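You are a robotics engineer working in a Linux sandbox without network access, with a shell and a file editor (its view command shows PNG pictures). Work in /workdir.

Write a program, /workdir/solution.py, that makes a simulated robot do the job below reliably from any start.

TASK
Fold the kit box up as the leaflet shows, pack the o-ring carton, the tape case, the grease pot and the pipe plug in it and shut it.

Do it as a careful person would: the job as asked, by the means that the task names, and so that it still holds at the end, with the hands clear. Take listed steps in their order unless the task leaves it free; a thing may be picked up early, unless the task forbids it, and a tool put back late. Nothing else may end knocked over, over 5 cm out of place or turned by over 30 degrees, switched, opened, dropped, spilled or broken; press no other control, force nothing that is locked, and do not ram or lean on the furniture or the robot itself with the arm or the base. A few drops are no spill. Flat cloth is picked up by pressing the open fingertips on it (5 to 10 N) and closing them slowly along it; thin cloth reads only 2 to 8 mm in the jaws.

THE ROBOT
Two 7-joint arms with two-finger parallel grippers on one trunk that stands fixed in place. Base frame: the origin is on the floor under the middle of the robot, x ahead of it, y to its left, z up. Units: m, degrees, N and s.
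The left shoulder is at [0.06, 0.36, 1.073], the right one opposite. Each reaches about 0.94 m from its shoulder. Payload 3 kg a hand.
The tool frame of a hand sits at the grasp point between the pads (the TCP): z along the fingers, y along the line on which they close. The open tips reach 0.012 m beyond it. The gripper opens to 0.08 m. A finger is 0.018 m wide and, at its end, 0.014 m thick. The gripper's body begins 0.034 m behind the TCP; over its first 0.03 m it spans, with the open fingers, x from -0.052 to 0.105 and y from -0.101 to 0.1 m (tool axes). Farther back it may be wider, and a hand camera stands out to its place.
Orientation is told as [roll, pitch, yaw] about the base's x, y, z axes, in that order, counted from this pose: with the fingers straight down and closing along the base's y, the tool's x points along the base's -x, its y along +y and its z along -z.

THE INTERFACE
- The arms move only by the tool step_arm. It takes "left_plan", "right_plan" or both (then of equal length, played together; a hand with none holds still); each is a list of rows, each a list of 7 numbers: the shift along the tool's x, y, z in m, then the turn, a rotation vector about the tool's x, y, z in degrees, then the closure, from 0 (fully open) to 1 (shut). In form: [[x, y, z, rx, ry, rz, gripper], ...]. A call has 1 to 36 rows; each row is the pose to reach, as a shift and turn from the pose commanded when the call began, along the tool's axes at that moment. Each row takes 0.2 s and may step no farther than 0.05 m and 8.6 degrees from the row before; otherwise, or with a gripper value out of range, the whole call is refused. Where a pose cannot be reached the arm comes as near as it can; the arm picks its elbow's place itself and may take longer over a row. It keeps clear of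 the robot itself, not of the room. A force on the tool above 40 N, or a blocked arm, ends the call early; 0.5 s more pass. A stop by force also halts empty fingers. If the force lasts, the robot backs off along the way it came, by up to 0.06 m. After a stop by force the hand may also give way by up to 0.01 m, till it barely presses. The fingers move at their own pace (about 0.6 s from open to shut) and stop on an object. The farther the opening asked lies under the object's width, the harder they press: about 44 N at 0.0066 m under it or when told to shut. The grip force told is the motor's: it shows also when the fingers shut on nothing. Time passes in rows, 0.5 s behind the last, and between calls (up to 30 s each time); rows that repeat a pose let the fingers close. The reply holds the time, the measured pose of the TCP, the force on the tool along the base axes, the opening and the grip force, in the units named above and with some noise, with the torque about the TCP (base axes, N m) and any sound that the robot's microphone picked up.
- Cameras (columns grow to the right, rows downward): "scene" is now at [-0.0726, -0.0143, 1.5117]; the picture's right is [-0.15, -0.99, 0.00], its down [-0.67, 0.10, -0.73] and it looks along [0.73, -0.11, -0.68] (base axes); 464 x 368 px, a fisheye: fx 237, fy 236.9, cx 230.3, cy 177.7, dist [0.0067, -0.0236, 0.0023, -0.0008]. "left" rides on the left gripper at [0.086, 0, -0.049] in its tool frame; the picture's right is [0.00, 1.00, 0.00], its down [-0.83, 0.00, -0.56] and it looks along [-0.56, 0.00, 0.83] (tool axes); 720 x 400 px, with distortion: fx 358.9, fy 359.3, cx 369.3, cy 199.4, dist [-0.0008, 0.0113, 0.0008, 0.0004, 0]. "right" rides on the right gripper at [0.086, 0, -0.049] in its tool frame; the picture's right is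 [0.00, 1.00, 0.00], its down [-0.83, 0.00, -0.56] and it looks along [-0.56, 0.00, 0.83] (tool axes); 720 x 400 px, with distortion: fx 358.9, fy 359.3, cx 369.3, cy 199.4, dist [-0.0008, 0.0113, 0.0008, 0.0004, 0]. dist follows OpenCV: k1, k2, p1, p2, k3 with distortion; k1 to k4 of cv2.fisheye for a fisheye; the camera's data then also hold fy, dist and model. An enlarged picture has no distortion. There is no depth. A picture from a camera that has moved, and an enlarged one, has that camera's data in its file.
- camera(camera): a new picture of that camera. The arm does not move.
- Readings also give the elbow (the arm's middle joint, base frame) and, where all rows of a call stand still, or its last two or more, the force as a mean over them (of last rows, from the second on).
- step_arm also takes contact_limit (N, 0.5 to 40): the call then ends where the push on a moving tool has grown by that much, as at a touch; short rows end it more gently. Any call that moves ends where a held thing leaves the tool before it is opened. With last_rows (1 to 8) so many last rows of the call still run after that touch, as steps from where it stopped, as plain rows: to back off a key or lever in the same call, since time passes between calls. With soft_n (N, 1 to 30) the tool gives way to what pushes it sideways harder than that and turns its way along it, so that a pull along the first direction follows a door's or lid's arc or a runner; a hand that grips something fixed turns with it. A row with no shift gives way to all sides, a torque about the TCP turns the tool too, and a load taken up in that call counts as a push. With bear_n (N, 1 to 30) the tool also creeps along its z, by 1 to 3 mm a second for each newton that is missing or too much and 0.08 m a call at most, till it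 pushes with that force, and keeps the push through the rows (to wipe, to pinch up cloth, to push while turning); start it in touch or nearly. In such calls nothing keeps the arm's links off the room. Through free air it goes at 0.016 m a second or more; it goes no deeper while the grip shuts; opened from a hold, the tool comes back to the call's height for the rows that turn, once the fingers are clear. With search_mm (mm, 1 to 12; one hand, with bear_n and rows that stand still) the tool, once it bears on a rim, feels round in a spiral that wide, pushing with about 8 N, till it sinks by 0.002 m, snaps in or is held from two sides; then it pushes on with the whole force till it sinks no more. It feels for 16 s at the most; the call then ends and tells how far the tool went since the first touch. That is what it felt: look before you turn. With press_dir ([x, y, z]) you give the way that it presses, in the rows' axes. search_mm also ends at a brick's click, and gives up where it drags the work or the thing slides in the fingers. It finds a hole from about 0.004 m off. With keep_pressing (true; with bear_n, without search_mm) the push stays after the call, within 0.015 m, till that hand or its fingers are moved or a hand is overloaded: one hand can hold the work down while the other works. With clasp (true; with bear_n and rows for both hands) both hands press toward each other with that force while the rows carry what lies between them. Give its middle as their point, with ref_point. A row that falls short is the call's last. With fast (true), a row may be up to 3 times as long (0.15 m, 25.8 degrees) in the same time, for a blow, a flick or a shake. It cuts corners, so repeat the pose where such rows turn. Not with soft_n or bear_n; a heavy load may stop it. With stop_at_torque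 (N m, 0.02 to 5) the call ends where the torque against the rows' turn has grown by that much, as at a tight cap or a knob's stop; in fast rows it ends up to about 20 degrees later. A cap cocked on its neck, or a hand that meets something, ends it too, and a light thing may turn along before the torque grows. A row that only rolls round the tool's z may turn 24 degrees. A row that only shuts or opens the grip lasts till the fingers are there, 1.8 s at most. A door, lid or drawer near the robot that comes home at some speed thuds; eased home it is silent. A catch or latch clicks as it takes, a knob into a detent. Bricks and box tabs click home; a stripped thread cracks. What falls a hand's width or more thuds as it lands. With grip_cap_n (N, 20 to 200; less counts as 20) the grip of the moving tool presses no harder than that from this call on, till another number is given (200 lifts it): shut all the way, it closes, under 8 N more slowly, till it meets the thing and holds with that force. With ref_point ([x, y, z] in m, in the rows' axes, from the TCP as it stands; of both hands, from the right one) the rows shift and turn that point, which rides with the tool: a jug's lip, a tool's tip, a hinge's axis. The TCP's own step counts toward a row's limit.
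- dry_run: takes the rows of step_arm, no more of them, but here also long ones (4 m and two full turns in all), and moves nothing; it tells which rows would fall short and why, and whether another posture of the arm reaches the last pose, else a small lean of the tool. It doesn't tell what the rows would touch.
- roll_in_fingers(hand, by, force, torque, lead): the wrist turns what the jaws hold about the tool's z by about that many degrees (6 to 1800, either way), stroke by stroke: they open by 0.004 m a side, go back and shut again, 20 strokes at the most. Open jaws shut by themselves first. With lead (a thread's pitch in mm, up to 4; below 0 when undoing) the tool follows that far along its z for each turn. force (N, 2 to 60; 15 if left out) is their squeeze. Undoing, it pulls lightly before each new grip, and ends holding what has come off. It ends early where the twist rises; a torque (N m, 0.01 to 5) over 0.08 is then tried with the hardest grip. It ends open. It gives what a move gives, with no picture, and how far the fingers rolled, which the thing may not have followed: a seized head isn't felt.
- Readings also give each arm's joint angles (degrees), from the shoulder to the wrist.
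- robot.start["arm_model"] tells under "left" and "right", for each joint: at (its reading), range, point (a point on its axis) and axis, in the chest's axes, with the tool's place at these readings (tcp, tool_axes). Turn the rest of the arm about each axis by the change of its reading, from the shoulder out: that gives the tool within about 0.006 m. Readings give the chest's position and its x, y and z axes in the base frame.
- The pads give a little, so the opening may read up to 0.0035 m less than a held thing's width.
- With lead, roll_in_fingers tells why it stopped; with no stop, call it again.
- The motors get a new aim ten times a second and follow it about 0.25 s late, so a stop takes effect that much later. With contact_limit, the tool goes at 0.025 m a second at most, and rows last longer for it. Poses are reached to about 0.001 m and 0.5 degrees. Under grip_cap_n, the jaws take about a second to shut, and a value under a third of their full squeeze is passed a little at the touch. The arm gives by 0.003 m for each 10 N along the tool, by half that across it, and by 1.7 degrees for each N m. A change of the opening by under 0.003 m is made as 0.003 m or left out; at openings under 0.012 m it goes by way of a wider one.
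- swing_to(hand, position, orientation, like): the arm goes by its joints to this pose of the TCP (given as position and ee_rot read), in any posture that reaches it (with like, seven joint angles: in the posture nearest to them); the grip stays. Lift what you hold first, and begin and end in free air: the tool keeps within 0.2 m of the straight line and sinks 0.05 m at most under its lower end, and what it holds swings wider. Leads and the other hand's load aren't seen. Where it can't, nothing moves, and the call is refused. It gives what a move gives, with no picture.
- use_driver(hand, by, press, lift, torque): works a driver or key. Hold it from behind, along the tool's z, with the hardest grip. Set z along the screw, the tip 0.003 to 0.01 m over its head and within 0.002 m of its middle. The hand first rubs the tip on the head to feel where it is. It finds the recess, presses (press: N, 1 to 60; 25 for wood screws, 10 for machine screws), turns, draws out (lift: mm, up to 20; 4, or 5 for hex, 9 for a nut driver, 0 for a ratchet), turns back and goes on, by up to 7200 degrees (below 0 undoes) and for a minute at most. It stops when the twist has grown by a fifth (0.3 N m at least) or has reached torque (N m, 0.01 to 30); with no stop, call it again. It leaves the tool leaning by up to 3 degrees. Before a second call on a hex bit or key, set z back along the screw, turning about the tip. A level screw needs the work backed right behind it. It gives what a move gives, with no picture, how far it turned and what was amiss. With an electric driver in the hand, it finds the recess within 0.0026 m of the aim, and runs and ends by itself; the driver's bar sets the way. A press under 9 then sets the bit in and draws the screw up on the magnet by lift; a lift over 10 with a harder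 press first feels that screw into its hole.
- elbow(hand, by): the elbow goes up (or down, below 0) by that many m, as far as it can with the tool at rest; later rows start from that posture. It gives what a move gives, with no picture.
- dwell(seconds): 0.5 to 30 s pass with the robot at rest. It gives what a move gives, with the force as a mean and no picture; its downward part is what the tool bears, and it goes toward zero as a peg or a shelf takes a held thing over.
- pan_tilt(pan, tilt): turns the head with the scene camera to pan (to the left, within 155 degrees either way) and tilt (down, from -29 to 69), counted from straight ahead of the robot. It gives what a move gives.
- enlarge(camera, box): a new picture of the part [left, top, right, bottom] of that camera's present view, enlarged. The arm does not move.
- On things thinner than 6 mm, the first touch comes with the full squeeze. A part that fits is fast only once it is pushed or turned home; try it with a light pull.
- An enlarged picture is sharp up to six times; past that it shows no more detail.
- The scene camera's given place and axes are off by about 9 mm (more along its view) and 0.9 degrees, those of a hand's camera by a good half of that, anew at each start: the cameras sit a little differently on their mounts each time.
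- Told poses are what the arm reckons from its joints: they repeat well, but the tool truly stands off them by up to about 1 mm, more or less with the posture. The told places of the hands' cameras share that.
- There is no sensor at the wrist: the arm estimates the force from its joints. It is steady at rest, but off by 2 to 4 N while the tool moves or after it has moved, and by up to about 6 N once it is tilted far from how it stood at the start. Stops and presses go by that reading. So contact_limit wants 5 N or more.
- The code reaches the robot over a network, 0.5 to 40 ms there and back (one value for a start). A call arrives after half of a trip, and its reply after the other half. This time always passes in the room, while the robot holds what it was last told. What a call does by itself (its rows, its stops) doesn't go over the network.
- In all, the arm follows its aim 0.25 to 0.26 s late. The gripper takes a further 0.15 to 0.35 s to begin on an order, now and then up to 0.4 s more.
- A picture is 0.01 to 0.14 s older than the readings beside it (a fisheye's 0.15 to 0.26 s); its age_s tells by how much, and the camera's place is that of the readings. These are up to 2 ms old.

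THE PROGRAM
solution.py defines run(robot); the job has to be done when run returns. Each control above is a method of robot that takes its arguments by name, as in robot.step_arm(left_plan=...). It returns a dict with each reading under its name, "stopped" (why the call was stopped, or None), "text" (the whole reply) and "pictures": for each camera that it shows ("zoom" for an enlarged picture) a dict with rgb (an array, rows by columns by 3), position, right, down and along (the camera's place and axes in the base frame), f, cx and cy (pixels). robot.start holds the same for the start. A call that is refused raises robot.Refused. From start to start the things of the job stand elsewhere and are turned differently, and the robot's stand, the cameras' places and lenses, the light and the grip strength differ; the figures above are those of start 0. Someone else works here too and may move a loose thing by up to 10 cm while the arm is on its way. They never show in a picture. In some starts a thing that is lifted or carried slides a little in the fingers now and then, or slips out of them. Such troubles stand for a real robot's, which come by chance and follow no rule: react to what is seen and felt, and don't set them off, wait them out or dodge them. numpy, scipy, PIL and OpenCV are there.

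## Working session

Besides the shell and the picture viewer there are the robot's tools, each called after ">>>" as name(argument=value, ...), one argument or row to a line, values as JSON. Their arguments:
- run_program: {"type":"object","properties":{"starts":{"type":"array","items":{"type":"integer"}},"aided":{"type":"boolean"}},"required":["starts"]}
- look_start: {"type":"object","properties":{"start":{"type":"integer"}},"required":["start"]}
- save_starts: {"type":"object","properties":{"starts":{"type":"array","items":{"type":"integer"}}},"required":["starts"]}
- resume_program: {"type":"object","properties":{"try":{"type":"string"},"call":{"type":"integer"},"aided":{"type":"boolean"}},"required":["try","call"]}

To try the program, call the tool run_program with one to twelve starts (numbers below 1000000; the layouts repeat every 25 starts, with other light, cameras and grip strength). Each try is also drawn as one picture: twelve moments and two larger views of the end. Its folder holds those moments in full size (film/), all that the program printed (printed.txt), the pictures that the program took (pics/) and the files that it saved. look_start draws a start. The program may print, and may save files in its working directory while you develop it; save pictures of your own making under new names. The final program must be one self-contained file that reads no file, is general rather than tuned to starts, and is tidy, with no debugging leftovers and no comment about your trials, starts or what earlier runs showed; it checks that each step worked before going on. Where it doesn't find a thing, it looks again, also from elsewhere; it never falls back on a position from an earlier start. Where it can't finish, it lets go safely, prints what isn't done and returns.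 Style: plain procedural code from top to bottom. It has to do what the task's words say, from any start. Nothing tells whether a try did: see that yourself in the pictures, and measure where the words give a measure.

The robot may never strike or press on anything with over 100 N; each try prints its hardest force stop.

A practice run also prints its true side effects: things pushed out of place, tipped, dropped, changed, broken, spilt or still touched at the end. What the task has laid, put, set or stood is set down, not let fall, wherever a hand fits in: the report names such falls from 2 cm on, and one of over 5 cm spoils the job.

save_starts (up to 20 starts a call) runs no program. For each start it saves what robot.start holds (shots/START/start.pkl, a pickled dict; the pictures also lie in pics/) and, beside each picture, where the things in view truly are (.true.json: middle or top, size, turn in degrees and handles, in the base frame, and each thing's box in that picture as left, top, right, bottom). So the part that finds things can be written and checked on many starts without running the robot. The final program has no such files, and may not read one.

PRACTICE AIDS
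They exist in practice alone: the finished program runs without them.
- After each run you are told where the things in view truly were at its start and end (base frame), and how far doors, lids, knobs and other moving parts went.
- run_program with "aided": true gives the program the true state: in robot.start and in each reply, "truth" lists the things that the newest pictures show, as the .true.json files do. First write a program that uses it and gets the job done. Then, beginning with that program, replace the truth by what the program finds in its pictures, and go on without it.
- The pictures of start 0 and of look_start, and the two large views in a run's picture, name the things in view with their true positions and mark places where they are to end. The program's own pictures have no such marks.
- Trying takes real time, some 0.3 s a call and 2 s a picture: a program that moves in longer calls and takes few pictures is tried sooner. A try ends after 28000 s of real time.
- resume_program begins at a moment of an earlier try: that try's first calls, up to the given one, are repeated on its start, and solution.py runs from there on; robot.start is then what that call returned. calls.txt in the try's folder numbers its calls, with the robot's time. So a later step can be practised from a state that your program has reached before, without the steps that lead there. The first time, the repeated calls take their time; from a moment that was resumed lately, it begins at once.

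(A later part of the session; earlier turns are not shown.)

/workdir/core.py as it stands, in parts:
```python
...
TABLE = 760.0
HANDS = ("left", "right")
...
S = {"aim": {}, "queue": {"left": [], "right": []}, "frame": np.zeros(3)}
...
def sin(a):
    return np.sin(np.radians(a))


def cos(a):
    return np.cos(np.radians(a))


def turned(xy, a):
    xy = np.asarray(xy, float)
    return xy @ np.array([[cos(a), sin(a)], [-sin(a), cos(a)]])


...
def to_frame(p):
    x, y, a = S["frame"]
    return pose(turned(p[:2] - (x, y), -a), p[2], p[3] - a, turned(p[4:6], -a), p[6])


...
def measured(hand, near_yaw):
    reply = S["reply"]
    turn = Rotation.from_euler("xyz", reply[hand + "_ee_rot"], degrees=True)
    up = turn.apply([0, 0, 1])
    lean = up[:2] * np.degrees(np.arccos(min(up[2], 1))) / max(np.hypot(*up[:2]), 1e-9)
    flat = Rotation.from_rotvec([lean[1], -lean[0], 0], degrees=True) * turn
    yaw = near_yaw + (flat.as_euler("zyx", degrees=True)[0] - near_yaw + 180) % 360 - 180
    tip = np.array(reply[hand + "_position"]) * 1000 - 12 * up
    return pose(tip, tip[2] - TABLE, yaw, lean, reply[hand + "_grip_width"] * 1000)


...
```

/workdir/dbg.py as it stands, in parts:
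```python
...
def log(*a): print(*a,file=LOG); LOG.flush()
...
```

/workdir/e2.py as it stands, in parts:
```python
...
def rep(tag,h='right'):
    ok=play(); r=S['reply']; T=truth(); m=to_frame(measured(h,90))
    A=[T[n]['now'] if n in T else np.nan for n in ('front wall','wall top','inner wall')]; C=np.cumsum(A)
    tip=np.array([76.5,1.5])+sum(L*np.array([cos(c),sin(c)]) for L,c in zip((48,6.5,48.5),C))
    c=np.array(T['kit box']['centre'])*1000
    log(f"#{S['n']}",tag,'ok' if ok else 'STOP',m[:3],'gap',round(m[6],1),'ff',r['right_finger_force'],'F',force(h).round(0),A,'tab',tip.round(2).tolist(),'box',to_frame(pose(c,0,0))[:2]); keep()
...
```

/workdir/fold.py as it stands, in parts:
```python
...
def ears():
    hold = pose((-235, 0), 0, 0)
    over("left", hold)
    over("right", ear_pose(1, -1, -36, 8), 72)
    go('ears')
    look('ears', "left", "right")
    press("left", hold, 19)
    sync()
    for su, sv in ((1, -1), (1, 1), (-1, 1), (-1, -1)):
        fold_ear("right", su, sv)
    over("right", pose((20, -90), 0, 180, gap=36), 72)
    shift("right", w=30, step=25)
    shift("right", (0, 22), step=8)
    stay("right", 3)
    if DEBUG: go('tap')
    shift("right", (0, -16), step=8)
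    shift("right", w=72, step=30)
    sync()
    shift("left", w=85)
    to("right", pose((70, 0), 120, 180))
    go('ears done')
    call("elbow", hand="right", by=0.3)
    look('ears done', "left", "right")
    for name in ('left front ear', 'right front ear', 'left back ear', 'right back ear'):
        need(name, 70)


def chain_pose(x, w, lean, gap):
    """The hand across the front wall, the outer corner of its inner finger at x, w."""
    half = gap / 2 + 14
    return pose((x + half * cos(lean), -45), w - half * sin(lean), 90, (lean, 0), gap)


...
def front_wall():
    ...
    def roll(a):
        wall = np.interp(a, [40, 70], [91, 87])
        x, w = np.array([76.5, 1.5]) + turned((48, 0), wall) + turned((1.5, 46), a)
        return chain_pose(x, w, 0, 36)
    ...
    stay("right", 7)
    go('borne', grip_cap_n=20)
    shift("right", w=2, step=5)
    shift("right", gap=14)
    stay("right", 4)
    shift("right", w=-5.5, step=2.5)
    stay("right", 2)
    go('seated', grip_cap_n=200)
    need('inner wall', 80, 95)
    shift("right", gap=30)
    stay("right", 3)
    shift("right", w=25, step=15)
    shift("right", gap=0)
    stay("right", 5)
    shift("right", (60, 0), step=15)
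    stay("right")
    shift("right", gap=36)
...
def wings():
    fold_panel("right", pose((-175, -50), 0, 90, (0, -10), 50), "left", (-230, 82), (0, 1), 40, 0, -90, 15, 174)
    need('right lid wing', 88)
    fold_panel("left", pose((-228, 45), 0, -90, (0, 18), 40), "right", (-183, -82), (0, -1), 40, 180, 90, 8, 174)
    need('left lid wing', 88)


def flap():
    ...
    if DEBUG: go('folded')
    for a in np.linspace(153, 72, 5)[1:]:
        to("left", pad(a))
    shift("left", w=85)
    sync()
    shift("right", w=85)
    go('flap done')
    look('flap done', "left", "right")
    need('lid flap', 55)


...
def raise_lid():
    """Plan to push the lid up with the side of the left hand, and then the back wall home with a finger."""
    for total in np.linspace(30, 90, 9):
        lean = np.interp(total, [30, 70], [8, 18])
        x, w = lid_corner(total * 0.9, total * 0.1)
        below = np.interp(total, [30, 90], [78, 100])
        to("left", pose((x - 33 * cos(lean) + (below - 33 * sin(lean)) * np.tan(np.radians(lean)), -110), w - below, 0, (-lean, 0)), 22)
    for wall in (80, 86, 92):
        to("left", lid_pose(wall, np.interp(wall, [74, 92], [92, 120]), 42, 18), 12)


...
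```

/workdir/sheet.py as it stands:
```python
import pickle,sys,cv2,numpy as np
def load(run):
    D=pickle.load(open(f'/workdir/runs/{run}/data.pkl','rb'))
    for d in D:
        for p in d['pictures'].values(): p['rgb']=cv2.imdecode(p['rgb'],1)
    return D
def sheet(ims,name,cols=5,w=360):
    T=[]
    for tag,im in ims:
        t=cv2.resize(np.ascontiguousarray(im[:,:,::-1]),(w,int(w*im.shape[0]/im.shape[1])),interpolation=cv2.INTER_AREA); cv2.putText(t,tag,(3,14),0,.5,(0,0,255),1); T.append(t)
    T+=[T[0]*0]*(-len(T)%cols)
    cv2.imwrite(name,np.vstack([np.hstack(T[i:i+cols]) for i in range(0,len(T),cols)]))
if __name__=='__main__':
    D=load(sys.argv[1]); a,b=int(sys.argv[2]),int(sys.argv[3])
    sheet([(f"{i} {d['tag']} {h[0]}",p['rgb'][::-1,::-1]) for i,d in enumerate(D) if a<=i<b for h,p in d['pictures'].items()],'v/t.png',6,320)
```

```bash
cd /workdir; cat > see.py <<'E'


# The blank, flat: each panel's parent, a point of its crease, the way away from the crease, and its outline.
def both_sides(half):
    return half + [(u, -v) for u, v in half[::-1]]


PANELS = {
    "floor": (None, (0, 0), (1, 0), both_sides([(-76.5, 86.5), (76.5, 86.5)])),
    "front wall": ("floor", (76.5, 0), (1, 0), both_sides([(76.5, 88), (124.5, 88)])),
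    "wall top": ("front wall", (124.5, 0), (1, 0), both_sides([(124.5, 83), (131, 83)])),
    "inner wall": ("wall top", (131, 0), (1, 0), both_sides([(131, 83), (176.5, 80.5)])),
    "back wall": ("floor", (-76.5, 0), (-1, 0), both_sides([(-124.5, 86.5), (-76.5, 86.5)])),
    "lid": ("back wall", (-124.5, 0), (-1, 0), both_sides([(-267.5, 82), (-124.5, 82)])),
    "lid flap": ("lid", (-267.5, 0), (-1, 0), both_sides([(-307, 66), (-267.5, 77)])),
}
for SIDE, SIGN in (("right", 1), ("left", -1)):
    for NAME, PARENT, CREASE, OUT, OUTLINE in (
        ("side", "floor", (0, 86.5), (0, 1), [(-73.2, 86.5), (-73.2, 134.3), (73.2, 134.3), (73.2, 86.5)]),
        ("front ear", SIDE + " side", (73.2, 0), (1, 0), [(73.2, 89.5), (73.2, 132.5), (113, 132.5), (132.5, 122.5), (132.5, 89.5)]),
        ("back ear", SIDE + " side", (-73.2, 0), (-1, 0), [(-128, 89.5), (-128, 122), (-108, 132.5), (-73.2, 132.5), (-73.2, 89.5)]),
        ("lid wing", "lid", (0, 82), (0, 1), [(-260, 82), (-245, 122), (-173, 122), (-146, 108), (-133, 94), (-130, 82)]),
        ("tab", "inner wall", (176.5, 0), (1, 0), [(176.5, 30), (176.5, 64), (179.5, 63), (179.5, 31)]),
    ):
        PANELS[SIDE + " " + NAME] = (PARENT, np.multiply(CREASE, (1, SIGN)), np.multiply(OUT, (1, SIGN)), np.multiply(OUTLINE, (1, SIGN))[::SIGN])
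SLOTS = [[(68, 29), (72.3, 29), (72.3, 66), (68, 66)], [(68, -66), (72.3, -66), (72.3, -29), (68, -29)]]


def within(outline, points):
    corners = np.array(outline, float)
    along = np.roll(corners, -1, 0) - corners
    off = points[:, None, :2] - corners
    return (along[:, 0] * off[..., 1] - along[:, 1] * off[..., 0] <= 0).all(1)


def cut_edges():
    """Points along the blank's cut edges: their panel's number, place and outward direction."""
    rows = []
    outlines = [(k, panel[3]) for k, panel in enumerate(PANELS.values())] + [(0, slot) for slot in SLOTS]
    for k, outline in outlines:
        corners = np.array(outline, float)
        for a, b in zip(corners, np.roll(corners, -1, 0)):
            length = np.linalg.norm(b - a)
            count = int(length / 4) if length > 8 else 0
            rows += [[k, *(a + (b - a) * (i + 0.5) / count), *turned((b - a) / length, 90)] for i in range(count)]
    rows = np.array(rows)
    beyond = rows[:, 1:3] + 0.7 * rows[:, 3:]
    card = np.any([within(panel[3], beyond) for panel in PANELS.values()], 0)
    rows = rows[~card | np.any([within(slot[::-1], beyond) for slot in SLOTS], 0)]
    flat = np.zeros((len(rows), 1))
    return rows[:, 0].astype(int), np.c_[rows[:, 1:3], flat], np.c_[rows[:, 3:], flat]


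OWNER, EDGE, OUTWARD = cut_edges()


def spin(axis, a):
    x, y, z = axis
    cross = np.array([[0, -z, y], [z, 0, -x], [-y, x, 0]])
    return np.eye(3) + sin(a) * cross + (1 - cos(a)) * cross @ cross


def placed(frame, angles):
    """Turn and shift of each panel, from the flat blank's middle plane to the room."""
    places = {None: (spin((0, 0, 1), frame[2]), np.array([frame[0], frame[1], TABLE + 1.5]))}
    for name, (parent, crease, out, _) in PANELS.items():
        turn, origin = places[parent]
        own = turn @ spin((out[1], -out[0], 0), angles.get(name, 0))
        places[name] = (own, origin + (turn - own)[:, :2] @ crease)
    return np.array([places[n][0] for n in PANELS]), np.array([places[n][1] for n in PANELS])


def camera_place(picture, mount=None):
    """Place (mm) and axes of a picture's camera, corrected for the way it sits on its mount."""
    mount = S["mount"][picture["camera"]] if mount is None else mount
    axes = np.array([picture["right"], picture["down"], picture["along"]]).T
    return picture["position"] * 1000 + axes @ mount[:3], axes @ Rotation.from_rotvec(mount[3:], degrees=True).as_matrix()


def project(picture, points, mount=None):
    """Pixels of points in the room; those out of sight come to lie far outside."""
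    origin, axes = camera_place(picture, mount)
    x, y, z = np.moveaxis((points - origin) @ axes, -1, 0)
    k = picture.get("dist", np.zeros(5))
    if picture.get("model") == "fisheye":
        r = np.hypot(x, y) + 1e-9
        a = np.arctan2(r, z)
        scale = a * np.polyval([*k[::-1], 1], a * a) / r
        x, y = x * scale, y * scale
    else:
        x, y = x / np.maximum(z, 1e-3), y / np.maximum(z, 1e-3)
        r = np.minimum(x * x + y * y, 3)
        scale = np.polyval([k[4], k[1], k[0], 1], r) + 2 * (k[2] * y + k[3] * x) * (r < 3)
        x, y = x * scale + k[3] * r, y * scale + k[2] * r
    return np.stack([picture["f"] * x + picture["cx"], picture.get("fy", picture["f"]) * y + picture["cy"]], -1)


def sample(image, pixels):
    """Values of a one-channel image at these pixels, nan outside it."""
    return map_coordinates(image, [pixels[..., 1], pixels[..., 0]], order=1, cval=np.nan)


def white_of(pictures):
    """A camera's colour cast, from the palest things that it shows."""
    pixels = np.concatenate([p["rgb"][::4, ::4].reshape(-1, 3) for p in pictures]).astype(float)
    pixels = pixels[pixels.max(1) < 250]
    white = np.median(pixels[pixels.min(1) >= np.percentile(pixels.min(1), 90)], 0)
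    return white / white[1]


def develop(picture):
    """Add to a picture its true colours and how brown each pixel is, where the hand's own fingers don't hide it."""
    rgb = cv2.GaussianBlur(picture["rgb"].astype(np.float32), (0, 0), 0.8) / S["white"][picture["camera"]]
    r, g, b = np.moveaxis(rgb, -1, 0)
    picture["colour"] = rgb
    picture["brown"] = r - b
    tint = np.log((r + 2) / (b + 2))
    picture["card"] = (np.clip((tint - 0.17) / 0.15, 0, 1) * (tint < 0.85) * (abs(np.log((r + 2) / (g + 2)) - 0.4 * tint) < 0.1))
    return picture


def edge_points(picture, frame, angles, chosen, mount=None):
    """The chosen edge points in the room, on that face of the card which the camera sees, and their outward directions."""
    turns, origins = placed(frame, angles)
    turn = turns[OWNER[chosen]]
    points = np.einsum("nij,nj->ni", turn, EDGE[chosen]) + origins[OWNER[chosen]]
    facing = np.sign(np.sum((camera_place(picture, mount)[0] - points) * turn[:, :, 2], 1))
    return points + 1.5 * facing[:, None] * turn[:, :, 2], np.einsum("nij,nj->ni", turn, OUTWARD[chosen]), turn[:, :, 2]


def edges_in_view(picture, frame, angles, chosen):
    """Of the chosen edge points, those that the camera sees, with their pixels, normals and pixels per mm."""
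    points, outward, face = edge_points(picture, frame, angles, chosen)
    eye = camera_place(picture)[0]
    pixels = project(picture, points)
    along = project(picture, points + np.cross(face, outward)) - pixels
    normals = turned(along, 90) / np.maximum(np.linalg.norm(along, axis=1, keepdims=True), 1e-9)
    across = np.sum((project(picture, points + outward) - pixels) * normals, 1)
    scale = picture["f"] / np.linalg.norm(points - eye, axis=1)
    seen = (abs(across) > 0.15 * scale) & (pixels > 3).all(1) & (pixels < np.array(picture["rgb"].shape[1::-1]) - 4).all(1)
    for k, (turn, origin, panel) in enumerate(zip(*placed(frame, angles), PANELS.values())):
        start, ends = (eye - origin) @ turn, (points - origin) @ turn
        through = start + (ends - start) * (start[2] / (start[2] - ends[:, 2:] + 1e-9))
        seen &= ~((start[2] * ends[:, 2] < 0) & (OWNER[chosen] != k) & within(panel[3], through))
    return chosen[seen], pixels[seen], (normals * np.sign(across)[:, None])[seen], scale[seen]


def edge_drop(picture, pixels, normals, offsets):
    """How fully the card's colour ends at these offsets (px) from edge points, from 0 to 1."""
    def beside(name, step):
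        return sample(picture[name], pixels[:, None] + (offsets + step)[..., None] * normals[:, None])
    inner = beside("brown", -3)
    drop = (beside("brown", -1.2) - beside("brown", 1.2)) / (np.fmax.reduce([inner, beside("brown", -4.5), beside("brown", -1.2)]) + 3)
    return np.nan_to_num(drop * (beside("card", -3) > 0.5)), np.nan_to_num(beside("brown", -1.2) - beside("brown", 1.2))


def match_edges(picture, frame, angles, reach):
    """The edge points that the picture shows within reach (mm) of the model's: numbers, pixels, normals, and the count looked for."""
    chosen, pixels, normals, scale = edges_in_view(picture, frame, angles, np.arange(len(EDGE)))
    offsets = np.linspace(-1, 1, 41) * (reach * scale[:, None] + 1)
    drop, slope = edge_drop(picture, pixels, normals, offsets)
    peak = (drop[:, 1:-1] > 0.25) & (slope[:, 1:-1] >= slope[:, :-2]) & (slope[:, 1:-1] >= slope[:, 2:])
    best = np.argmax(peak * drop[:, 1:-1] * (1 - 0.5 * abs(np.linspace(-1, 1, 39))), 1) + 1
    rows = np.arange(len(chosen))
    a, b, c = (slope[rows, best + i] for i in (-1, 0, 1))
    offset = offsets[rows, best] + (offsets[:, 1] - offsets[:, 0]) * (a - c) / np.minimum(2 * (a - 2 * b + c), -1e-6)
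    found = peak.any(1)
    return chosen[found], (pixels + offset[:, None] * normals)[found], normals[found], scale[found], len(chosen)


def fit_box(pictures, frame, angles, loose, mounts=(), reaches=(8, 5, 3, 2, 2)):
    """Fit the box's place, the loose panels' angles and the named cameras' mounts to the edges in the pictures."""
    start = np.r_[frame, [angles.get(n, 0) for n in loose], *[S["mount"][c] for c in mounts]]
    prior = np.r_[frame, [angles.get(n, 0) for n in loose], np.zeros(6 * len(mounts))]
    doubt = np.r_[10, 10, 4, list(loose.values()), [3, 3, 3, 0.4, 0.4, 0.4] * len(mounts)]

    def unpack(x):
        S["mount"].update(zip(mounts, x[3 + len(loose):].reshape(-1, 6)))
        return x[:3], {**angles, **dict(zip(loose, x[3:]))}

    def misfit(x):
        frame, angles = unpack(x)
        return np.concatenate([np.sum((project(p, edge_points(p, frame, angles, chosen)[0]) - pixels) * normals, 1) / scale
                               for p, (chosen, pixels, normals, scale, _) in zip(pictures, matches)])

    x = start.copy()
    for reach in reaches:
        matches = [match_edges(p, *unpack(x), reach) for p in pictures]
        error = misfit(x)
        slopes = np.array([(misfit(x + 0.01 * step) - error) / 0.01 for step in np.eye(len(x))]).T
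        step = np.zeros(len(x))
        for _ in range(6):
            weight = 0.3 / (1 + ((error + slopes @ step) / (reach / 4)) ** 2)
            normal = slopes.T @ (weight[:, None] * slopes) + np.diag(doubt ** -2.0)
            step = -np.linalg.solve(normal, slopes.T @ (weight * error) + (x - prior) / doubt ** 2)
        x = x + step
    error = misfit(x)
    S["debug"] = matches, error, np.sqrt(np.diag(np.linalg.inv(normal)))
    return *unpack(x), np.sum(abs(error) < 1.2) / max(sum(m[4] for m in matches), 1)
E
cat > off.py <<'E'
import numpy as np,cv2,pickle,sys,time
from scipy.ndimage import map_coordinates
from sheet import load as load0, sheet
exec(open('/workdir/core.py').read()); exec(open('/workdir/see.py').read())
np.set_printoptions(precision=1,suppress=True,linewidth=220)
def load(run):
    D=load0(run)
    for d in D:
        for h,p in d['pictures'].items(): p['camera']=h
    S['mount']={h:np.zeros(6) for h in ('left','right','scene')}
    S['white']={h:white_of([d['pictures'][h] for d in D[:2]]) for h in HANDS}
    return D
def pics(*ds): return [develop(p) for d in ds for p in d['pictures'].values()]
def err(f,t): return np.r_[turned(f[:2]-t[:2],-t[2]),f[2]-t[2]]
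def overlay(P,frame,angles,z=1):
    out=[]
    for p,m in zip(P,S['debug'][0]):
        im=cv2.resize(np.clip(p['rgb']*(200/np.percentile(p['rgb'],95)),0,255).astype(np.uint8),None,fx=z,fy=z,interpolation=cv2.INTER_CUBIC)
        for q in edges_in_view(p,frame,angles,np.arange(len(EDGE)))[1]: cv2.circle(im,tuple(np.int32(((q+.5)*z-.5)*16)),24,(255,0,0),-1,16,4)
        for q in m[1]: cv2.circle(im,tuple(np.int32(((q+.5)*z-.5)*16)),16,(0,255,0),-1,16,4)
        out.append(im[::-1,::-1,::-1])
    return out
def grid(ims,name,cols=2):
    ims=list(ims)+[ims[0]*0]*(-len(ims)%cols); cv2.imwrite(name,np.vstack([np.hstack(ims[i:i+cols]) for i in range(0,len(ims),cols)]))
RUNS=['055_start3','055_start4','055_start5','055_start11','055_start22','052_start21','048_start1','048_start2','048_start13']
E
cat > t.py <<'E'
from off import *
print(len(EDGE))
for r in RUNS:
    D=load(r); P=pics(*D[:2]); t=D[1]['frame']; t0=time.time()
    f,a,q=fit_box(P,t+(5,-5,1),{},{},HANDS,(14,10,6,4,3,2,2))
    print(r,err(f,t),round(q,2),S['mount']['left'],S['mount']['right'],'rms',np.median(abs(S['debug'][1])).round(2),round(time.time()-t0,1),S['white'])
    if r==sys.argv[1]: grid(overlay(P,f,a),'v/t.png')
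print(S['debug'][2].round(2).tolist())
E
python3 t.py 048_start13
```

```text
515
055_start3 [ 0.  -0.5 -0.1] 0.83 [ 3.4  2.2 -9.1  0.4 -0.4  0.3] [ 1.5  2.1  3.  -0.1  0.  -0.2] rms 0.28 0.3 {'left': array([1.1, 1. , 0.9]), 'right': array([1.1, 1. , 0.9])}
055_start4 [-0.3 -1.  -0.3] 0.84 [ -0.8  -1.2 -13.   -0.1   0.   -0.6] [0.1 1.6 4.6 0.8 0.2 0.2] rms 0.26 0.3 {'left': array([1.1, 1. , 0.9]), 'right': array([1. , 1. , 0.9])}
055_start5 [-0.3  0.1  0. ] 0.85 [-5.3 -2.3 -3.4  0.2 -0.  -0.2] [ 0.2 -8.  -6.1  0.1  0.2  0.2] rms 0.28 0.3 {'left': array([1., 1., 1.]), 'right': array([1., 1., 1.])}
055_start11 [ 0.3 -0.1 -0.3] 0.83 [ 3.  -0.5  7.1  0.1  0.   0.3] [-5.3  1.9  5.7  0.2 -0.2  0.2] rms 0.32 0.3 {'left': array([1., 1., 1.]), 'right': array([1., 1., 1.])}
055_start22 [-0.2  0.5 -0.1] 0.83 [ 1.1  5.3  1.  -0.1  0.1 -0.9] [-0.7  0.6 -6.5  0.3  0.5 -0. ] rms 0.29 0.3 {'left': array([1.1, 1. , 0.9]), 'right': array([1. , 1. , 0.9])}
052_start21 [-1.  -1.3 -0.3] 0.87 [-3.1  0.6  5.1  0.2 -0.1 -0.1] [ 2.1  1.7  5.7 -0.1 -0.1  0.1] rms 0.24 0.3 {'left': array([1. , 1. , 0.9]), 'right': array([1., 1., 1.])}
048_start1 [-0.7 -0.6 -0.1] 0.88 [-4.8  0.3  8.6  0.  -0.6 -0.3] [ 2.9 -0.7  5.5 -0.3 -0.1 -0.1] rms 0.21 0.3 {'left': array([1. , 1. , 0.9]), 'right': array([1. , 1. , 0.9])}
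048_start2 [-0.4 -0.2 -0.2] 0.86 [ 2.6 -3.2  1.9  0.1 -0.1  0.1] [-2.8  3.2  1.5 -0.4 -0.7 -0. ] rms 0.25 0.3 {'left': array([1. , 1. , 0.9]), 'right': array([1. , 1. , 0.9])}
048_start13 [-0.   0.8  0.1] 0.86 [ 0.1  5.6  5.7 -0.   0.1 -0.5] [ 4.5  2.   5.   0.1  0.9 -0.1] rms 0.25 0.3 {'left': array([1., 1., 1.]), 'right': array([1.1, 1. , 1. ])}
[0.27, 0.18, 0.09, 0.82, 0.68, 0.26, 0.15, 0.15, 0.08, 0.74, 0.52, 0.24, 0.11, 0.14, 0.08]
```

View /workdir/v/t.png

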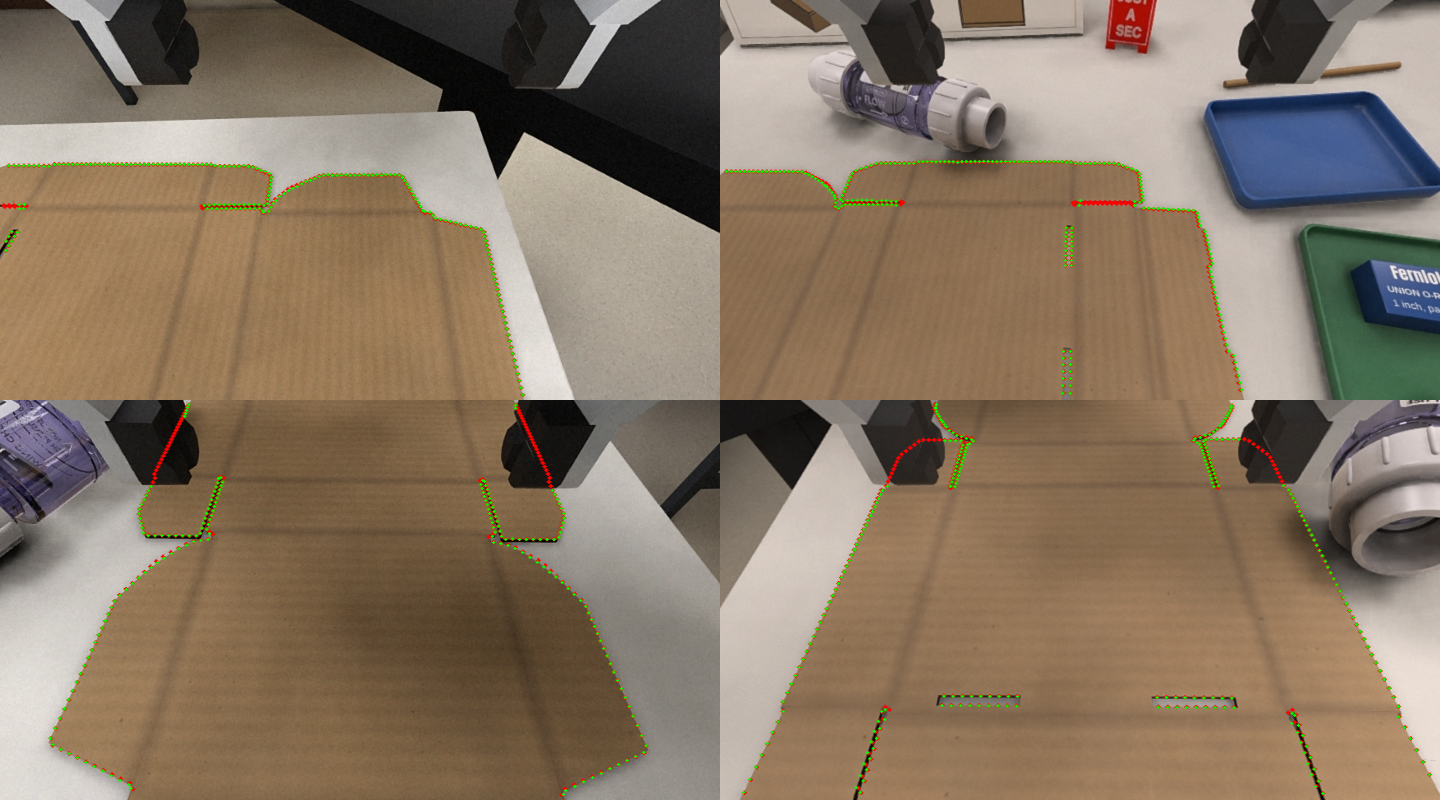

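```bash
cd /workdir; sed -i 's/\[3, 3, 3, 0.4, 0.4, 0.4\]/[3, 3, 6, 0.4, 0.4, 0.4]/' see.py; cat > t.py <<'E'
from off import *
import collections
acc=collections.defaultdict(list)
for r in RUNS:
    D=load(r); P=pics(*D[:2]); t=D[1]['frame']; t0=time.time()
    f,a,q=fit_box(P,t+(5,-5,1),{},{},HANDS,(14,10,6,4,3,2,2))
    print(r,err(f,t),round(q,2),'rms',np.median(abs(S['debug'][1])).round(2))
    for p in P:
        ch,px,nr,sc,_=match_edges(p,f,{},3)
        pts,out,_=edge_points(p,f,{},ch); q0=project(p,pts); per=np.sum((project(p,pts+out)-q0)*nr,1)
        e=np.sum((px-q0)*nr,1)/per
        for c,x,w in zip(ch,e,per):
            if w>.7: acc[(list(PANELS)[OWNER[c]].replace('left ','').replace('right ',''),round(OUTWARD[c,0],2),round(abs(OUTWARD[c,1]),2)*np.sign(OUTWARD[c,1]*EDGE[c,1]),round(EDGE[c,0],0),round(abs(EDGE[c,1]),0))].append(x)
G=collections.defaultdict(list)
for k,v in sorted(acc.items()): G[k[:3]].append((k[3],k[4],np.median(v)))
for k,v in G.items():
    v=v[::max(1,len(v)//8)]
    print(k[0],float(k[1]),float(k[2]),' '.join(f'({a:.0f},{b:.0f}){c:+.1f}' for a,b,c in v))
E
python3 t.py
```

```text
055_start3 [ 0.  -0.5 -0.1] 0.83 rms 0.27
055_start4 [-0.4 -0.9 -0.3] 0.84 rms 0.25
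055_start5 [-0.2  0.1  0. ] 0.85 rms 0.27
055_start11 [ 0.3 -0.1 -0.3] 0.83 rms 0.31
055_start22 [-0.2  0.5 -0.1] 0.83 rms 0.29
052_start21 [-1.  -1.3 -0.3] 0.87 rms 0.24
048_start1 [-0.7 -0.7 -0.1] 0.88 rms 0.21
048_start2 [-0.3 -0.2 -0.2] 0.86 rms 0.25
048_start13 [-0.   0.8  0.1] 0.86 rms 0.24
back ear -1.0 -0.0 (-128,92)+0.0 (-128,96)+0.2 (-128,100)+0.2 (-128,104)+0.2 (-128,108)+0.2 (-128,112)+0.2 (-128,116)+0.4 (-128,120)+0.3
back ear -0.46 0.89 (-126,123)+0.5 (-122,125)+0.3 (-118,127)+0.3 (-114,129)+0.2 (-110,131)+0.0
back ear 0.0 -1.0 (-126,90)+0.1 (-122,90)-0.1 (-117,90)-0.2 (-113,90)-0.1 (-109,90)-0.2 (-105,90)-0.2 (-101,90)-0.1 (-96,90)-0.1 (-92,90)-0.0 (-88,90)-0.0 (-84,90)+0.1 (-80,90)+0.1 (-75,90)-0.1
back ear -0.0 1.0 (-106,132)+0.1 (-101,132)+0.0 (-97,132)+0.1 (-93,132)+0.0 (-88,132)-0.1 (-84,132)-0.2 (-80,132)-0.2 (-75,132)-0.1
back wall -1.0 -0.0 (-124,84)+0.7
back wall -0.0 1.0 (-122,86)-0.4 (-118,86)-0.2 (-114,86)-0.2 (-110,86)-0.2 (-106,86)-0.3 (-102,86)-0.2 (-98,86)-0.3 (-94,86)-0.3 (-90,86)-0.3 (-86,86)-0.4 (-82,86)-0.4 (-78,86)-0.4
floor -1.0 -0.0 (72,31)-0.1 (72,35)-0.1 (72,39)-0.2 (72,43)-0.2 (72,48)-0.2 (72,52)-0.1 (72,56)-0.2 (72,60)-0.2 (72,64)-0.1
floor 0.0 1.0 (-74,86)-0.2 (74,86)-0.5
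floor 1.0 0.0 (68,31)-0.0 (68,35)+0.0 (68,39)+0.1 (68,43)+0.0 (68,48)+0.0 (68,52)+0.0 (68,56)+0.1 (68,60)+0.1 (68,64)+0.0
front ear -0.0 -1.0 (75,90)+0.1 (80,90)-0.2 (84,90)-0.3 (88,90)-0.3 (92,90)-0.3 (96,90)-0.3 (101,90)-0.3 (105,90)-0.3 (109,90)-0.3 (113,90)-0.6 (118,90)-0.6 (122,90)-2.2 (126,90)-1.1 (130,90)+0.0
front ear -0.0 1.0 (75,132)-0.1 (80,132)-0.2 (84,132)-0.0 (89,132)-0.0 (93,132)+0.0 (98,132)+0.1 (102,132)+0.0 (106,132)+0.1 (111,132)+0.0
front ear 0.46 0.89 (115,132)+0.3 (119,130)+0.4 (123,128)+0.5 (127,126)+0.6 (131,124)+0.5
front ear 1.0 -0.0 (132,92)+0.6 (132,96)+0.5 (132,100)+0.5 (132,104)+0.4 (132,108)+0.5 (132,112)+0.4 (132,116)+0.6 (132,120)+0.5
front wall -0.0 1.0 (78,88)-1.3 (82,88)-0.2 (86,88)-0.1 (90,88)-0.0 (94,88)-0.0 (98,88)-0.0 (102,88)+0.0 (106,88)+0.1 (110,88)+0.0 (114,88)+0.1 (118,88)+0.0
front wall 1.0 -0.0 (124,86)+0.9
inner wall 0.05 1.0 (133,83)+0.8 (137,83)+0.8 (141,82)+0.9 (145,82)+0.9 (150,82)+0.9 (154,82)+0.9 (158,82)+0.9 (162,81)+1.0 (166,81)+0.9 (170,81)+0.8 (174,81)+0.8
inner wall 1.0 -0.0 (176,2)+0.8 (176,6)+0.8 (176,10)+0.8 (176,14)+0.8 (176,18)+0.8 (176,22)+0.8 (176,26)+0.8 (176,30)+1.4 (176,66)+0.9 (176,70)+0.8 (176,74)+0.8 (176,78)+0.7
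lid -1.0 -0.0 (-268,80)+0.3
lid -0.0 1.0 (-265,82)+0.9 (-261,82)+0.9 (-127,82)+0.3
lid flap -1.0 0.0 (-307,0)-0.1 (-307,8)+0.0 (-307,16)-0.0 (-307,24)+0.0 (-307,32)+0.0 (-307,40)-0.0 (-307,48)+0.0 (-307,56)+0.0 (-307,64)-0.0
lid flap -0.27 0.96 (-305,67)-0.2 (-301,68)+0.3 (-297,69)+0.3 (-293,70)+0.3 (-289,71)+0.3 (-285,72)+0.4 (-281,73)+0.5 (-277,74)+0.5 (-273,75)+0.3 (-269,76)+0.5
lid wing -0.94 0.35 (-259,84)+0.5 (-258,88)+0.4 (-256,92)+0.3 (-255,96)+0.2 (-253,100)+0.2 (-252,104)+0.0 (-250,108)-0.0 (-249,112)-0.1 (-247,116)-0.1 (-246,120)-0.3
lid wing -0.0 1.0 (-243,122)+0.1 (-235,122)+0.2 (-227,122)+0.1 (-219,122)+0.1 (-211,122)+0.1 (-203,122)+0.1 (-195,122)+0.1 (-187,122)+0.0 (-179,122)-0.0
lid wing 0.46 0.89 (-171,121)-0.6 (-167,119)-0.5 (-163,117)-0.4 (-160,115)-0.4 (-156,113)-0.6 (-152,111)-1.0 (-148,109)-1.4
lid wing 0.73 0.68 (-144,106)-1.2 (-141,103)-0.8 (-138,99)-0.5 (-135,96)-0.7
lid wing 0.97 0.24 (-132,88)-0.0 (-132,92)-0.6 (-130,84)+0.1
side -1.0 -0.0 (-73,89)+2.0
side -0.0 1.0 (-71,134)-0.2 (-55,134)-0.0 (-39,134)+0.0 (-22,134)+0.0 (-6,134)+0.0 (10,134)+0.0 (26,134)+0.1 (43,134)+0.1 (59,134)-0.0
side 1.0 -0.0 (73,89)+1.4
tab 1.0 -0.0 (180,33)+0.8 (180,37)+0.8 (180,41)+0.8 (180,45)+0.8 (180,49)+0.8 (180,53)+0.9 (180,57)+0.7 (180,61)+0.8
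```

```bash
cd /workdir; cat > t.py <<'E'
from off import *
import collections
acc=collections.defaultdict(list)
for r in RUNS:
    D=load(r)
    for d in D[:5]:
        for n,t in d['truth'].items():
            if 'pivot' in t and abs(t['now'])<1: acc[n].append(turned(np.array(t['pivot'][:2])*1000-d['frame'][:2],-d['frame'][2]))
for n,v in acc.items(): print(n,np.mean(v,0),len(v))
D=load('055_start5')
for d in D: print(d['tag'],{h:to_frame(d['aim'][h])[:6].round().astype(int).tolist() for h in d['pictures']} if S['frame'].__setitem__(slice(None),d['frame']) is None else '',{''.join(w[0] for w in k.split()):round(v) for k,v in d['ang'].items() if abs(v)>1.5 and d['tag'] in('shut','open','packed','upright')})
E
python3 t.py
```

```text
lid [-124.5   -0. ] 37
front wall [76.7 -0. ] 45
wall top [124.8  -0.1] 31
inner wall [131.6  -0. ] 45
lid flap [-267.5    0.1] 37
back wall [-76.6   0.1] 45
left lid wing [-196.3  -82. ] 37
right lid wing [-196.2   81.9] 37
left front ear [  73.3 -111.2] 45
right front ear [ 73.3 111.3] 35
left side [  0.1 -86.5] 43
right side [ 0.1 86.5] 37
right back ear [-73.2 111.3] 10
left back ear [ -73.2 -111.3] 17
view a {'left': [-200, 1, 200, -90, 0, 0], 'right': [80, 0, 200, 90, 0, 0]} {}
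view b {'left': [-200, -1, 100, 0, 0, 0], 'right': [40, 0, 100, 180, 0, 0]} {}
dragged {'left': [-197, 4, 100, -5, 0, 0], 'right': [42, -17, 99, 175, 0, 0]} {}
dragged {'left': [-200, 2, 100, -2, 0, 0], 'right': [40, -8, 100, 178, 0, 0]} {}
above {'left': [-26, 100, 85, 0, 0, 2], 'right': [26, -42, 85, 90, 0, -10]} {}
held {'left': [-26, 100, 85, 0, 0, 2]} {}
done {'left': [-25, 115, 85, 89, 0, 22], 'right': [25, -42, 85, 90, 0, -10]} {}
above {'left': [-26, 39, 85, -90, 0, 20], 'right': [32, -100, 85, 180, 0, -2]} {}
held {'right': [31, -100, 85, 180, 0, -2]} {}
done {'left': [-27, 37, 85, -90, 0, 20], 'right': [29, -119, 85, 90, 0, -8]} {}
ears {'left': [-235, 0, 85, 0, 0, 0], 'right': [94, -103, 72, 180, 0, 0]} {}
ears done {'left': [-235, 0, 85, 0, 0, 0], 'right': [69, 0, 120, 180, 0, 0]} {}
front {'left': [-35, 90, 85, 0, -10, 0], 'right': [203, -45, 85, 90, 15, 0]} {}
pitched {'left': [-39, 86, 30, 0, -18, 0], 'right': [204, -45, 14, 90, 15, 0]} {}
upright {'left': [-35, 86, 24, 0, -10, 0], 'right': [92, -46, 93, 90, 0, 0]} {'fw': 84, 'wt': 6, 'iw': 6, 'lfe': 89, 'rfe': 89, 'ls': 85, 'rs': 90, 'rbe': 85, 'lbe': 85}
front done {'right': [73, -47, 85, 90, 0, 0]} {}
above {'left': [-230, 87, 85, 0, 0, 2], 'right': [-176, -51, 85, 90, 0, -10]} {}
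held {'left': [-230, 87, 85, 0, 0, 2]} {}
done {'left': [-228, 113, 85, -90, 0, 15], 'right': [-175, -50, 85, 90, 0, -10]} {}
above {'left': [-228, 45, 85, -90, 0, 18], 'right': [-183, -88, 85, 180, 0, -2]} {}
held {'right': [-184, -88, 85, 180, 0, -2]} {}
done {'left': [-228, 42, 85, -90, 0, 18], 'right': [-184, -115, 85, 90, 0, -8]} {}
flap {'left': [-274, 40, 85, -90, -3, 0], 'right': [-148, -54, 85, 90, 0, -5]} {}
flap held {'left': [-274, 40, 85, -90, -2, 0]} {}
flap pried {'left': [-254, 38, 31, -89, -1, 0]} {}
flap done {'left': [-239, 40, 84, -90, -2, 0], 'right': [-150, -55, 84, 91, 0, -5]} {}
back {'left': [-269, 41, 85, -90, -5, 0], 'right': [44, -87, 85, 180, 23, 0]} {}
open {'left': [-223, -109, 79, 0, -18, 0], 'right': [69, 1, 120, 180, 0, 0]} {'fw': 89, 'l': 11, 'wt': 90, 'iw': 90, 'lf': 67, 'bw': 91, 'rlw': 94, 'llw': 95, 'lfe': 90, 'rfe': 90, 'ls': 90, 'rs': 89, 'rbe': 84, 'lbe': 86}
tray {'right': [279, -36, 190, 221, -21, -18]} {}
tape case {'right': [362, 34, 85, 221, -11, -10]} {}
carry tape case {'right': [-24, -27, 96, 180, 0, 0]} {}
o-ring carton {'right': [279, 48, 85, 178, 0, 0]} {}
carry o-ring carton {'right': [29, 27, 96, 180, 0, 0]} {}
grease pot {'right': [277, -35, 85, 221, 0, 0]} {}
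carry grease pot {'right': [34, -37, 96, 180, 0, 0]} {}
pipe plug {'right': [368, -40, 85, 216, 0, 0]} {}
carry pipe plug {'right': [-34, 37, 96, 180, 0, 0]} {}
packed {'right': [70, -1, 120, 180, 0, 0]} {'fw': 89, 'l': 11, 'wt': 90, 'iw': 90, 'lf': 67, 'bw': 41, 'rlw': 94, 'llw': 95, 'lfe': 90, 'rfe': 90, 'ls': 90, 'rs': 89, 'rbe': 85, 'lbe': 86}
shut {'left': [-172, 4, 130, -1, 0, 0], 'right': [128, -1, 101, 179, 0, 0]} {'fw': 89, 'l': 91, 'wt': 89, 'iw': 90, 'lf': 88, 'bw': 87, 'rlw': 94, 'llw': 95, 'lfe': 90, 'rfe': 90, 'ls': 90, 'rs': 89, 'rbe': 89, 'lbe': 89}
```

```bash
cd /workdir; python3 - <<'E'
s=open('see.py').read()
s=s.replace('both_sides([(76.5, 88), (124.5, 88)])','both_sides([(76.5, 88), (124.9, 88)])').replace('("front wall", (124.5, 0), (1, 0), both_sides([(124.5, 83), (131, 83)]))','("front wall", (124.9, 0), (1, 0), both_sides([(124.9, 84), (131.6, 84)]))')
s=s.replace('("wall top", (131, 0), (1, 0), both_sides([(131, 83), (176.5, 80.5)]))','("wall top", (131.6, 0), (1, 0), both_sides([(131.6, 83.8), (177.2, 81.3)]))')
s=s.replace('both_sides([(-267.5, 82), (-124.5, 82)])','both_sides([(-267.5, 82.6), (-124.5, 82.6)])').replace('(-267.5, 77)','(-267.5, 77.5)').replace('(-307, 66)','(-307, 66.2)')
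s=s.replace('(113, 132.5), (132.5, 122.5), (132.5, 89.5)','(113.3, 132.5), (133, 122.8), (133, 89.5)').replace('[(-128, 89.5), (-128, 122), (-108, 132.5)','[(-128.2, 89.5), (-128.2, 122.4), (-108, 132.5)')
s=s.replace('[(-260, 82), (-245, 122), (-173, 122), (-146, 108), (-133, 94), (-130, 82)]','[(-260.6, 82), (-244.7, 122), (-174, 122), (-158, 113.7), (-144, 104.2), (-133.6, 93.6), (-130, 82)]')
s=s.replace('(176.5, 0), (1, 0), [(176.5, 30), (176.5, 64), (179.5, 63), (179.5, 31)]','(177.2, 0), (1, 0), [(177.2, 29), (177.2, 64.5), (180.2, 63.5), (180.2, 30)]')
open('see.py','w').write(s)
E
cat >> off.py <<'E'
def nominal(a,tag):
    n={}
    for k,v in a.items():
        if abs(v)<4: continue
        if 'ear' in k: n[k]=-29 if v<0 else 87
        elif 'side' in k: n[k]=87
        elif 'wing' in k: n[k]=94
        elif k=='lid flap': n[k]=50 if tag=='flap pried' else 88 if tag=='shut' else 75
        elif k=='back wall': n[k]=88 if tag=='shut' else 41
        elif k=='lid': n[k]=91 if tag=='shut' else 11
        else: n[k]=90
    return n
def calibrated(r):
    D=load(r); P=pics(*D[:2]); t=D[1]['frame']
    f,a,q=fit_box(P,t+(5,-5,1),{},{},HANDS,(14,10,6,4,3,2,2)); return D,err(f,t),q
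def sh(n): return ''.join(w[0] for w in n.split())
E
cat > t.py <<'E'
from off import *
import collections
rows=collections.defaultdict(str)
for r in RUNS[:3]+RUNS[4:6]:
    D,e,q=calibrated(r); rows['cal']+=f' {e[0]:5.1f}{e[1]:5.1f}{e[2]:5.1f} {q:.2f} |'; cnt=collections.Counter()
    for i,d in enumerate(D[2:]):
        if d['tag'] in('held','pitched','upright','flap held','tray') or 'carry' in d['tag'] or d['tag'] in('tape case','o-ring carton','grease pot','pipe plug'): continue
        if d['tag']=='dragged' and D[i+3]['tag']=='dragged': continue
        P=pics(d); n=nominal(d['ang'],d['tag']); loose={k:(2 if k in('front wall','wall top','inner wall') else 6) for k in n}
        f,a,q=fit_box(P,d['before'] if d['tag']!='dragged' else d['frame']+(3,3,1),n,loose); e=err(f,d['frame']); cnt[d['tag']]+=1
        rows[d['tag']+str(cnt[d['tag']])]+=f" {e[0]:5.1f}{e[1]:5.1f}{e[2]:5.1f} {q:.2f} |"
for k,v in rows.items(): print(f'{k:12s}',v)
E
python3 t.py
```

```text
cal             0.2 -0.4 -0.1 0.85 |  -0.3 -0.8 -0.2 0.85 |  -0.2  0.3  0.0 0.88 |  -0.1  0.7 -0.1 0.84 |  -0.9 -1.1 -0.2 0.88 |
dragged1       -0.1 -0.0 -0.0 0.82 |  -0.1 -0.5 -0.2 0.78 |   0.1  0.3 -0.0 0.78 |  -0.1  0.9 -0.1 0.79 |  -1.6 -1.1 -0.1 0.75 |
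above1          0.6  0.3  0.0 0.77 |  -0.9  0.3 -0.3 0.73 |  -0.1  0.8  0.3 0.79 |   0.2  1.0  0.0 0.76 |  -1.3 -0.6 -0.3 0.73 |
done1           0.2  0.6 -0.1 0.82 |  -1.0  0.4 -0.1 0.82 |  -0.3  0.9  0.1 0.85 |  -0.3  0.5  0.2 0.68 |  -0.9 -0.4  0.1 0.76 |
above2          0.2 -0.1 -0.1 0.80 |   0.2 -0.8 -0.0 0.80 |   0.1  0.0  0.1 0.83 |   0.4  0.2 -0.1 0.79 |  -0.9 -0.7 -0.1 0.81 |
done2          -0.1 -0.3  0.1 0.75 |  -0.5 -0.8 -0.1 0.77 |  -0.5  1.3  0.2 0.74 |   0.3  1.6  0.1 0.75 |  -1.5  0.1  0.0 0.76 |
ears1          -0.1 -0.4 -0.0 0.77 |  -0.4 -0.6 -0.2 0.82 |  -0.1  0.1 -0.0 0.84 |  -0.2  0.8 -0.0 0.80 |  -1.6 -1.0  0.0 0.72 |
ears done1     -0.2 -0.4 -0.1 0.51 |  -0.7 -0.1 -0.1 0.54 |   0.1  0.3 -0.1 0.52 |  -0.2  0.5 -0.1 0.47 |  -2.0 -0.9 -0.1 0.48 |
front1          0.4  0.4 -0.2 0.54 |  -0.0  0.2 -0.0 0.54 |  -0.8  1.1 -0.1 0.56 |   0.0  1.3 -0.0 0.52 |  -0.4  0.2  0.0 0.48 |
front done1     2.3 -0.8  0.3 0.32 |   0.2 -1.1 -0.0 0.33 |   1.7 -1.9  0.1 0.40 |   0.6 -0.4 -0.0 0.41 |   1.2 -0.7  0.2 0.37 |
above3         -0.3 -0.3  0.0 0.68 |  -1.7 -0.1 -0.0 0.66 |  -1.0  0.9  0.1 0.73 |   0.6  0.5  0.0 0.54 |
done3          -0.5 -0.9 -0.1 0.52 |  -1.0 -0.8 -0.2 0.54 |  -0.9  1.1  0.1 0.50 |   0.6 -0.5 -0.1 0.50 |
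above4         -0.5 -0.5  0.1 0.68 |  -0.3 -1.6 -0.2 0.69 |   0.2  0.3  0.2 0.73 |   0.2  0.2  0.1 0.68 |
done4          -0.3 -0.1 -0.0 0.50 |  -0.8 -1.1 -0.1 0.51 |  -0.7  2.0  0.5 0.52 |   0.1  0.3 -0.1 0.48 |
flap1          -0.3 -0.5 -0.1 0.46 |  -0.6 -1.3 -0.2 0.46 |  -0.7  1.0  0.3 0.44 |  -0.3  0.2 -0.0 0.46 |
flap pried1    -1.6  0.3 -0.2 0.80 |  -1.2 -0.5  0.0 0.67 |  -0.1 -0.4 -0.1 0.85 |  -0.5  1.2  0.2 0.78 |
flap done1     -0.5 -0.5 -0.1 0.42 |  -1.3 -1.2 -0.1 0.41 |  -0.1  0.2  0.1 0.43 |  -0.4 -0.1 -0.2 0.43 |
back1          -0.7 -0.4  0.1 0.43 |   1.9 -0.2 -0.1 0.39 |   0.1 -0.1 -0.1 0.44 |  -1.4  0.7 -0.2 0.42 |
open1          -0.1 -0.2 -0.1 0.40 |  -0.5 -0.5 -0.1 0.42 |  -0.3 -0.7  0.3 0.39 |  -0.2  0.9 -0.2 0.33 |
packed1        -0.2 -0.4 -0.1 0.49 |  -0.5 -0.9 -0.2 0.48 |  -0.4 -0.6  0.2 0.43 |  -0.4  0.1 -0.2 0.41 |
shut1           0.1 -0.5  0.1 0.44 |  -0.6 -0.1 -0.7 0.44 |  -0.6  0.5 -0.6 0.44 |   0.3  0.6 -0.1 0.46 |
```

```bash
cd /workdir; cat > t.py <<'E'
from off import *
D,e,q=calibrated('055_start3'); ims=[]
for d in D:
    if d['tag'] in sys.argv[1:]:
        P=pics(d); n=nominal(d['ang'],d['tag']); loose={k:(2 if k in('front wall','wall top','inner wall') else 6) for k in n}
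        f,a,q=fit_box(P,d['before'],n,loose); print(d['tag'],err(f,d['frame']),q,{sh(k):(round(v),round(d['ang'][k])) for k,v in a.items()})
        ims+=overlay(P,f,a)
grid(ims,'v/t.png')
E
python3 t.py 'front done' back packed 'ears done'
```

```text
ears done [-0.2 -0.4 -0.1] 0.5061475409836066 {'lfe': (85, 85), 'rfe': (92, 86), 'ls': (83, 86), 'rs': (88, 77), 'rbe': (87, 85), 'lbe': (87, 85)}
front done [ 2.3 -0.8  0.3] 0.3162393162393162 {'fw': (89, 89), 'wt': (90, 90), 'iw': (90, 90), 'lfe': (87, 90), 'rfe': (84, 90), 'ls': (90, 89), 'rs': (83, 90), 'rbe': (83, 85), 'lbe': (87, 85)}
back [-0.7 -0.4  0.1] 0.432183908045977 {'fw': (90, 89), 'wt': (90, 89), 'iw': (90, 90), 'lf': (75, 78), 'llw': (100, 96), 'rlw': (93, 93), 'lfe': (81, 90), 'rfe': (87, 90), 'ls': (85, 89), 'rs': (86, 89), 'rbe': (87, 85), 'lbe': (87, 85)}
packed [-0.2 -0.4 -0.1] 0.49173553719008267 {'l': (11, 10), 'fw': (90, 89), 'wt': (90, 89), 'iw': (90, 90), 'lf': (75, 67), 'bw': (41, 41), 'llw': (94, 95), 'rlw': (94, 93), 'lfe': (84, 90), 'rfe': (84, 90), 'ls': (87, 90), 'rs': (86, 89), 'rbe': (87, 85), 'lbe': (87, 86)}
```

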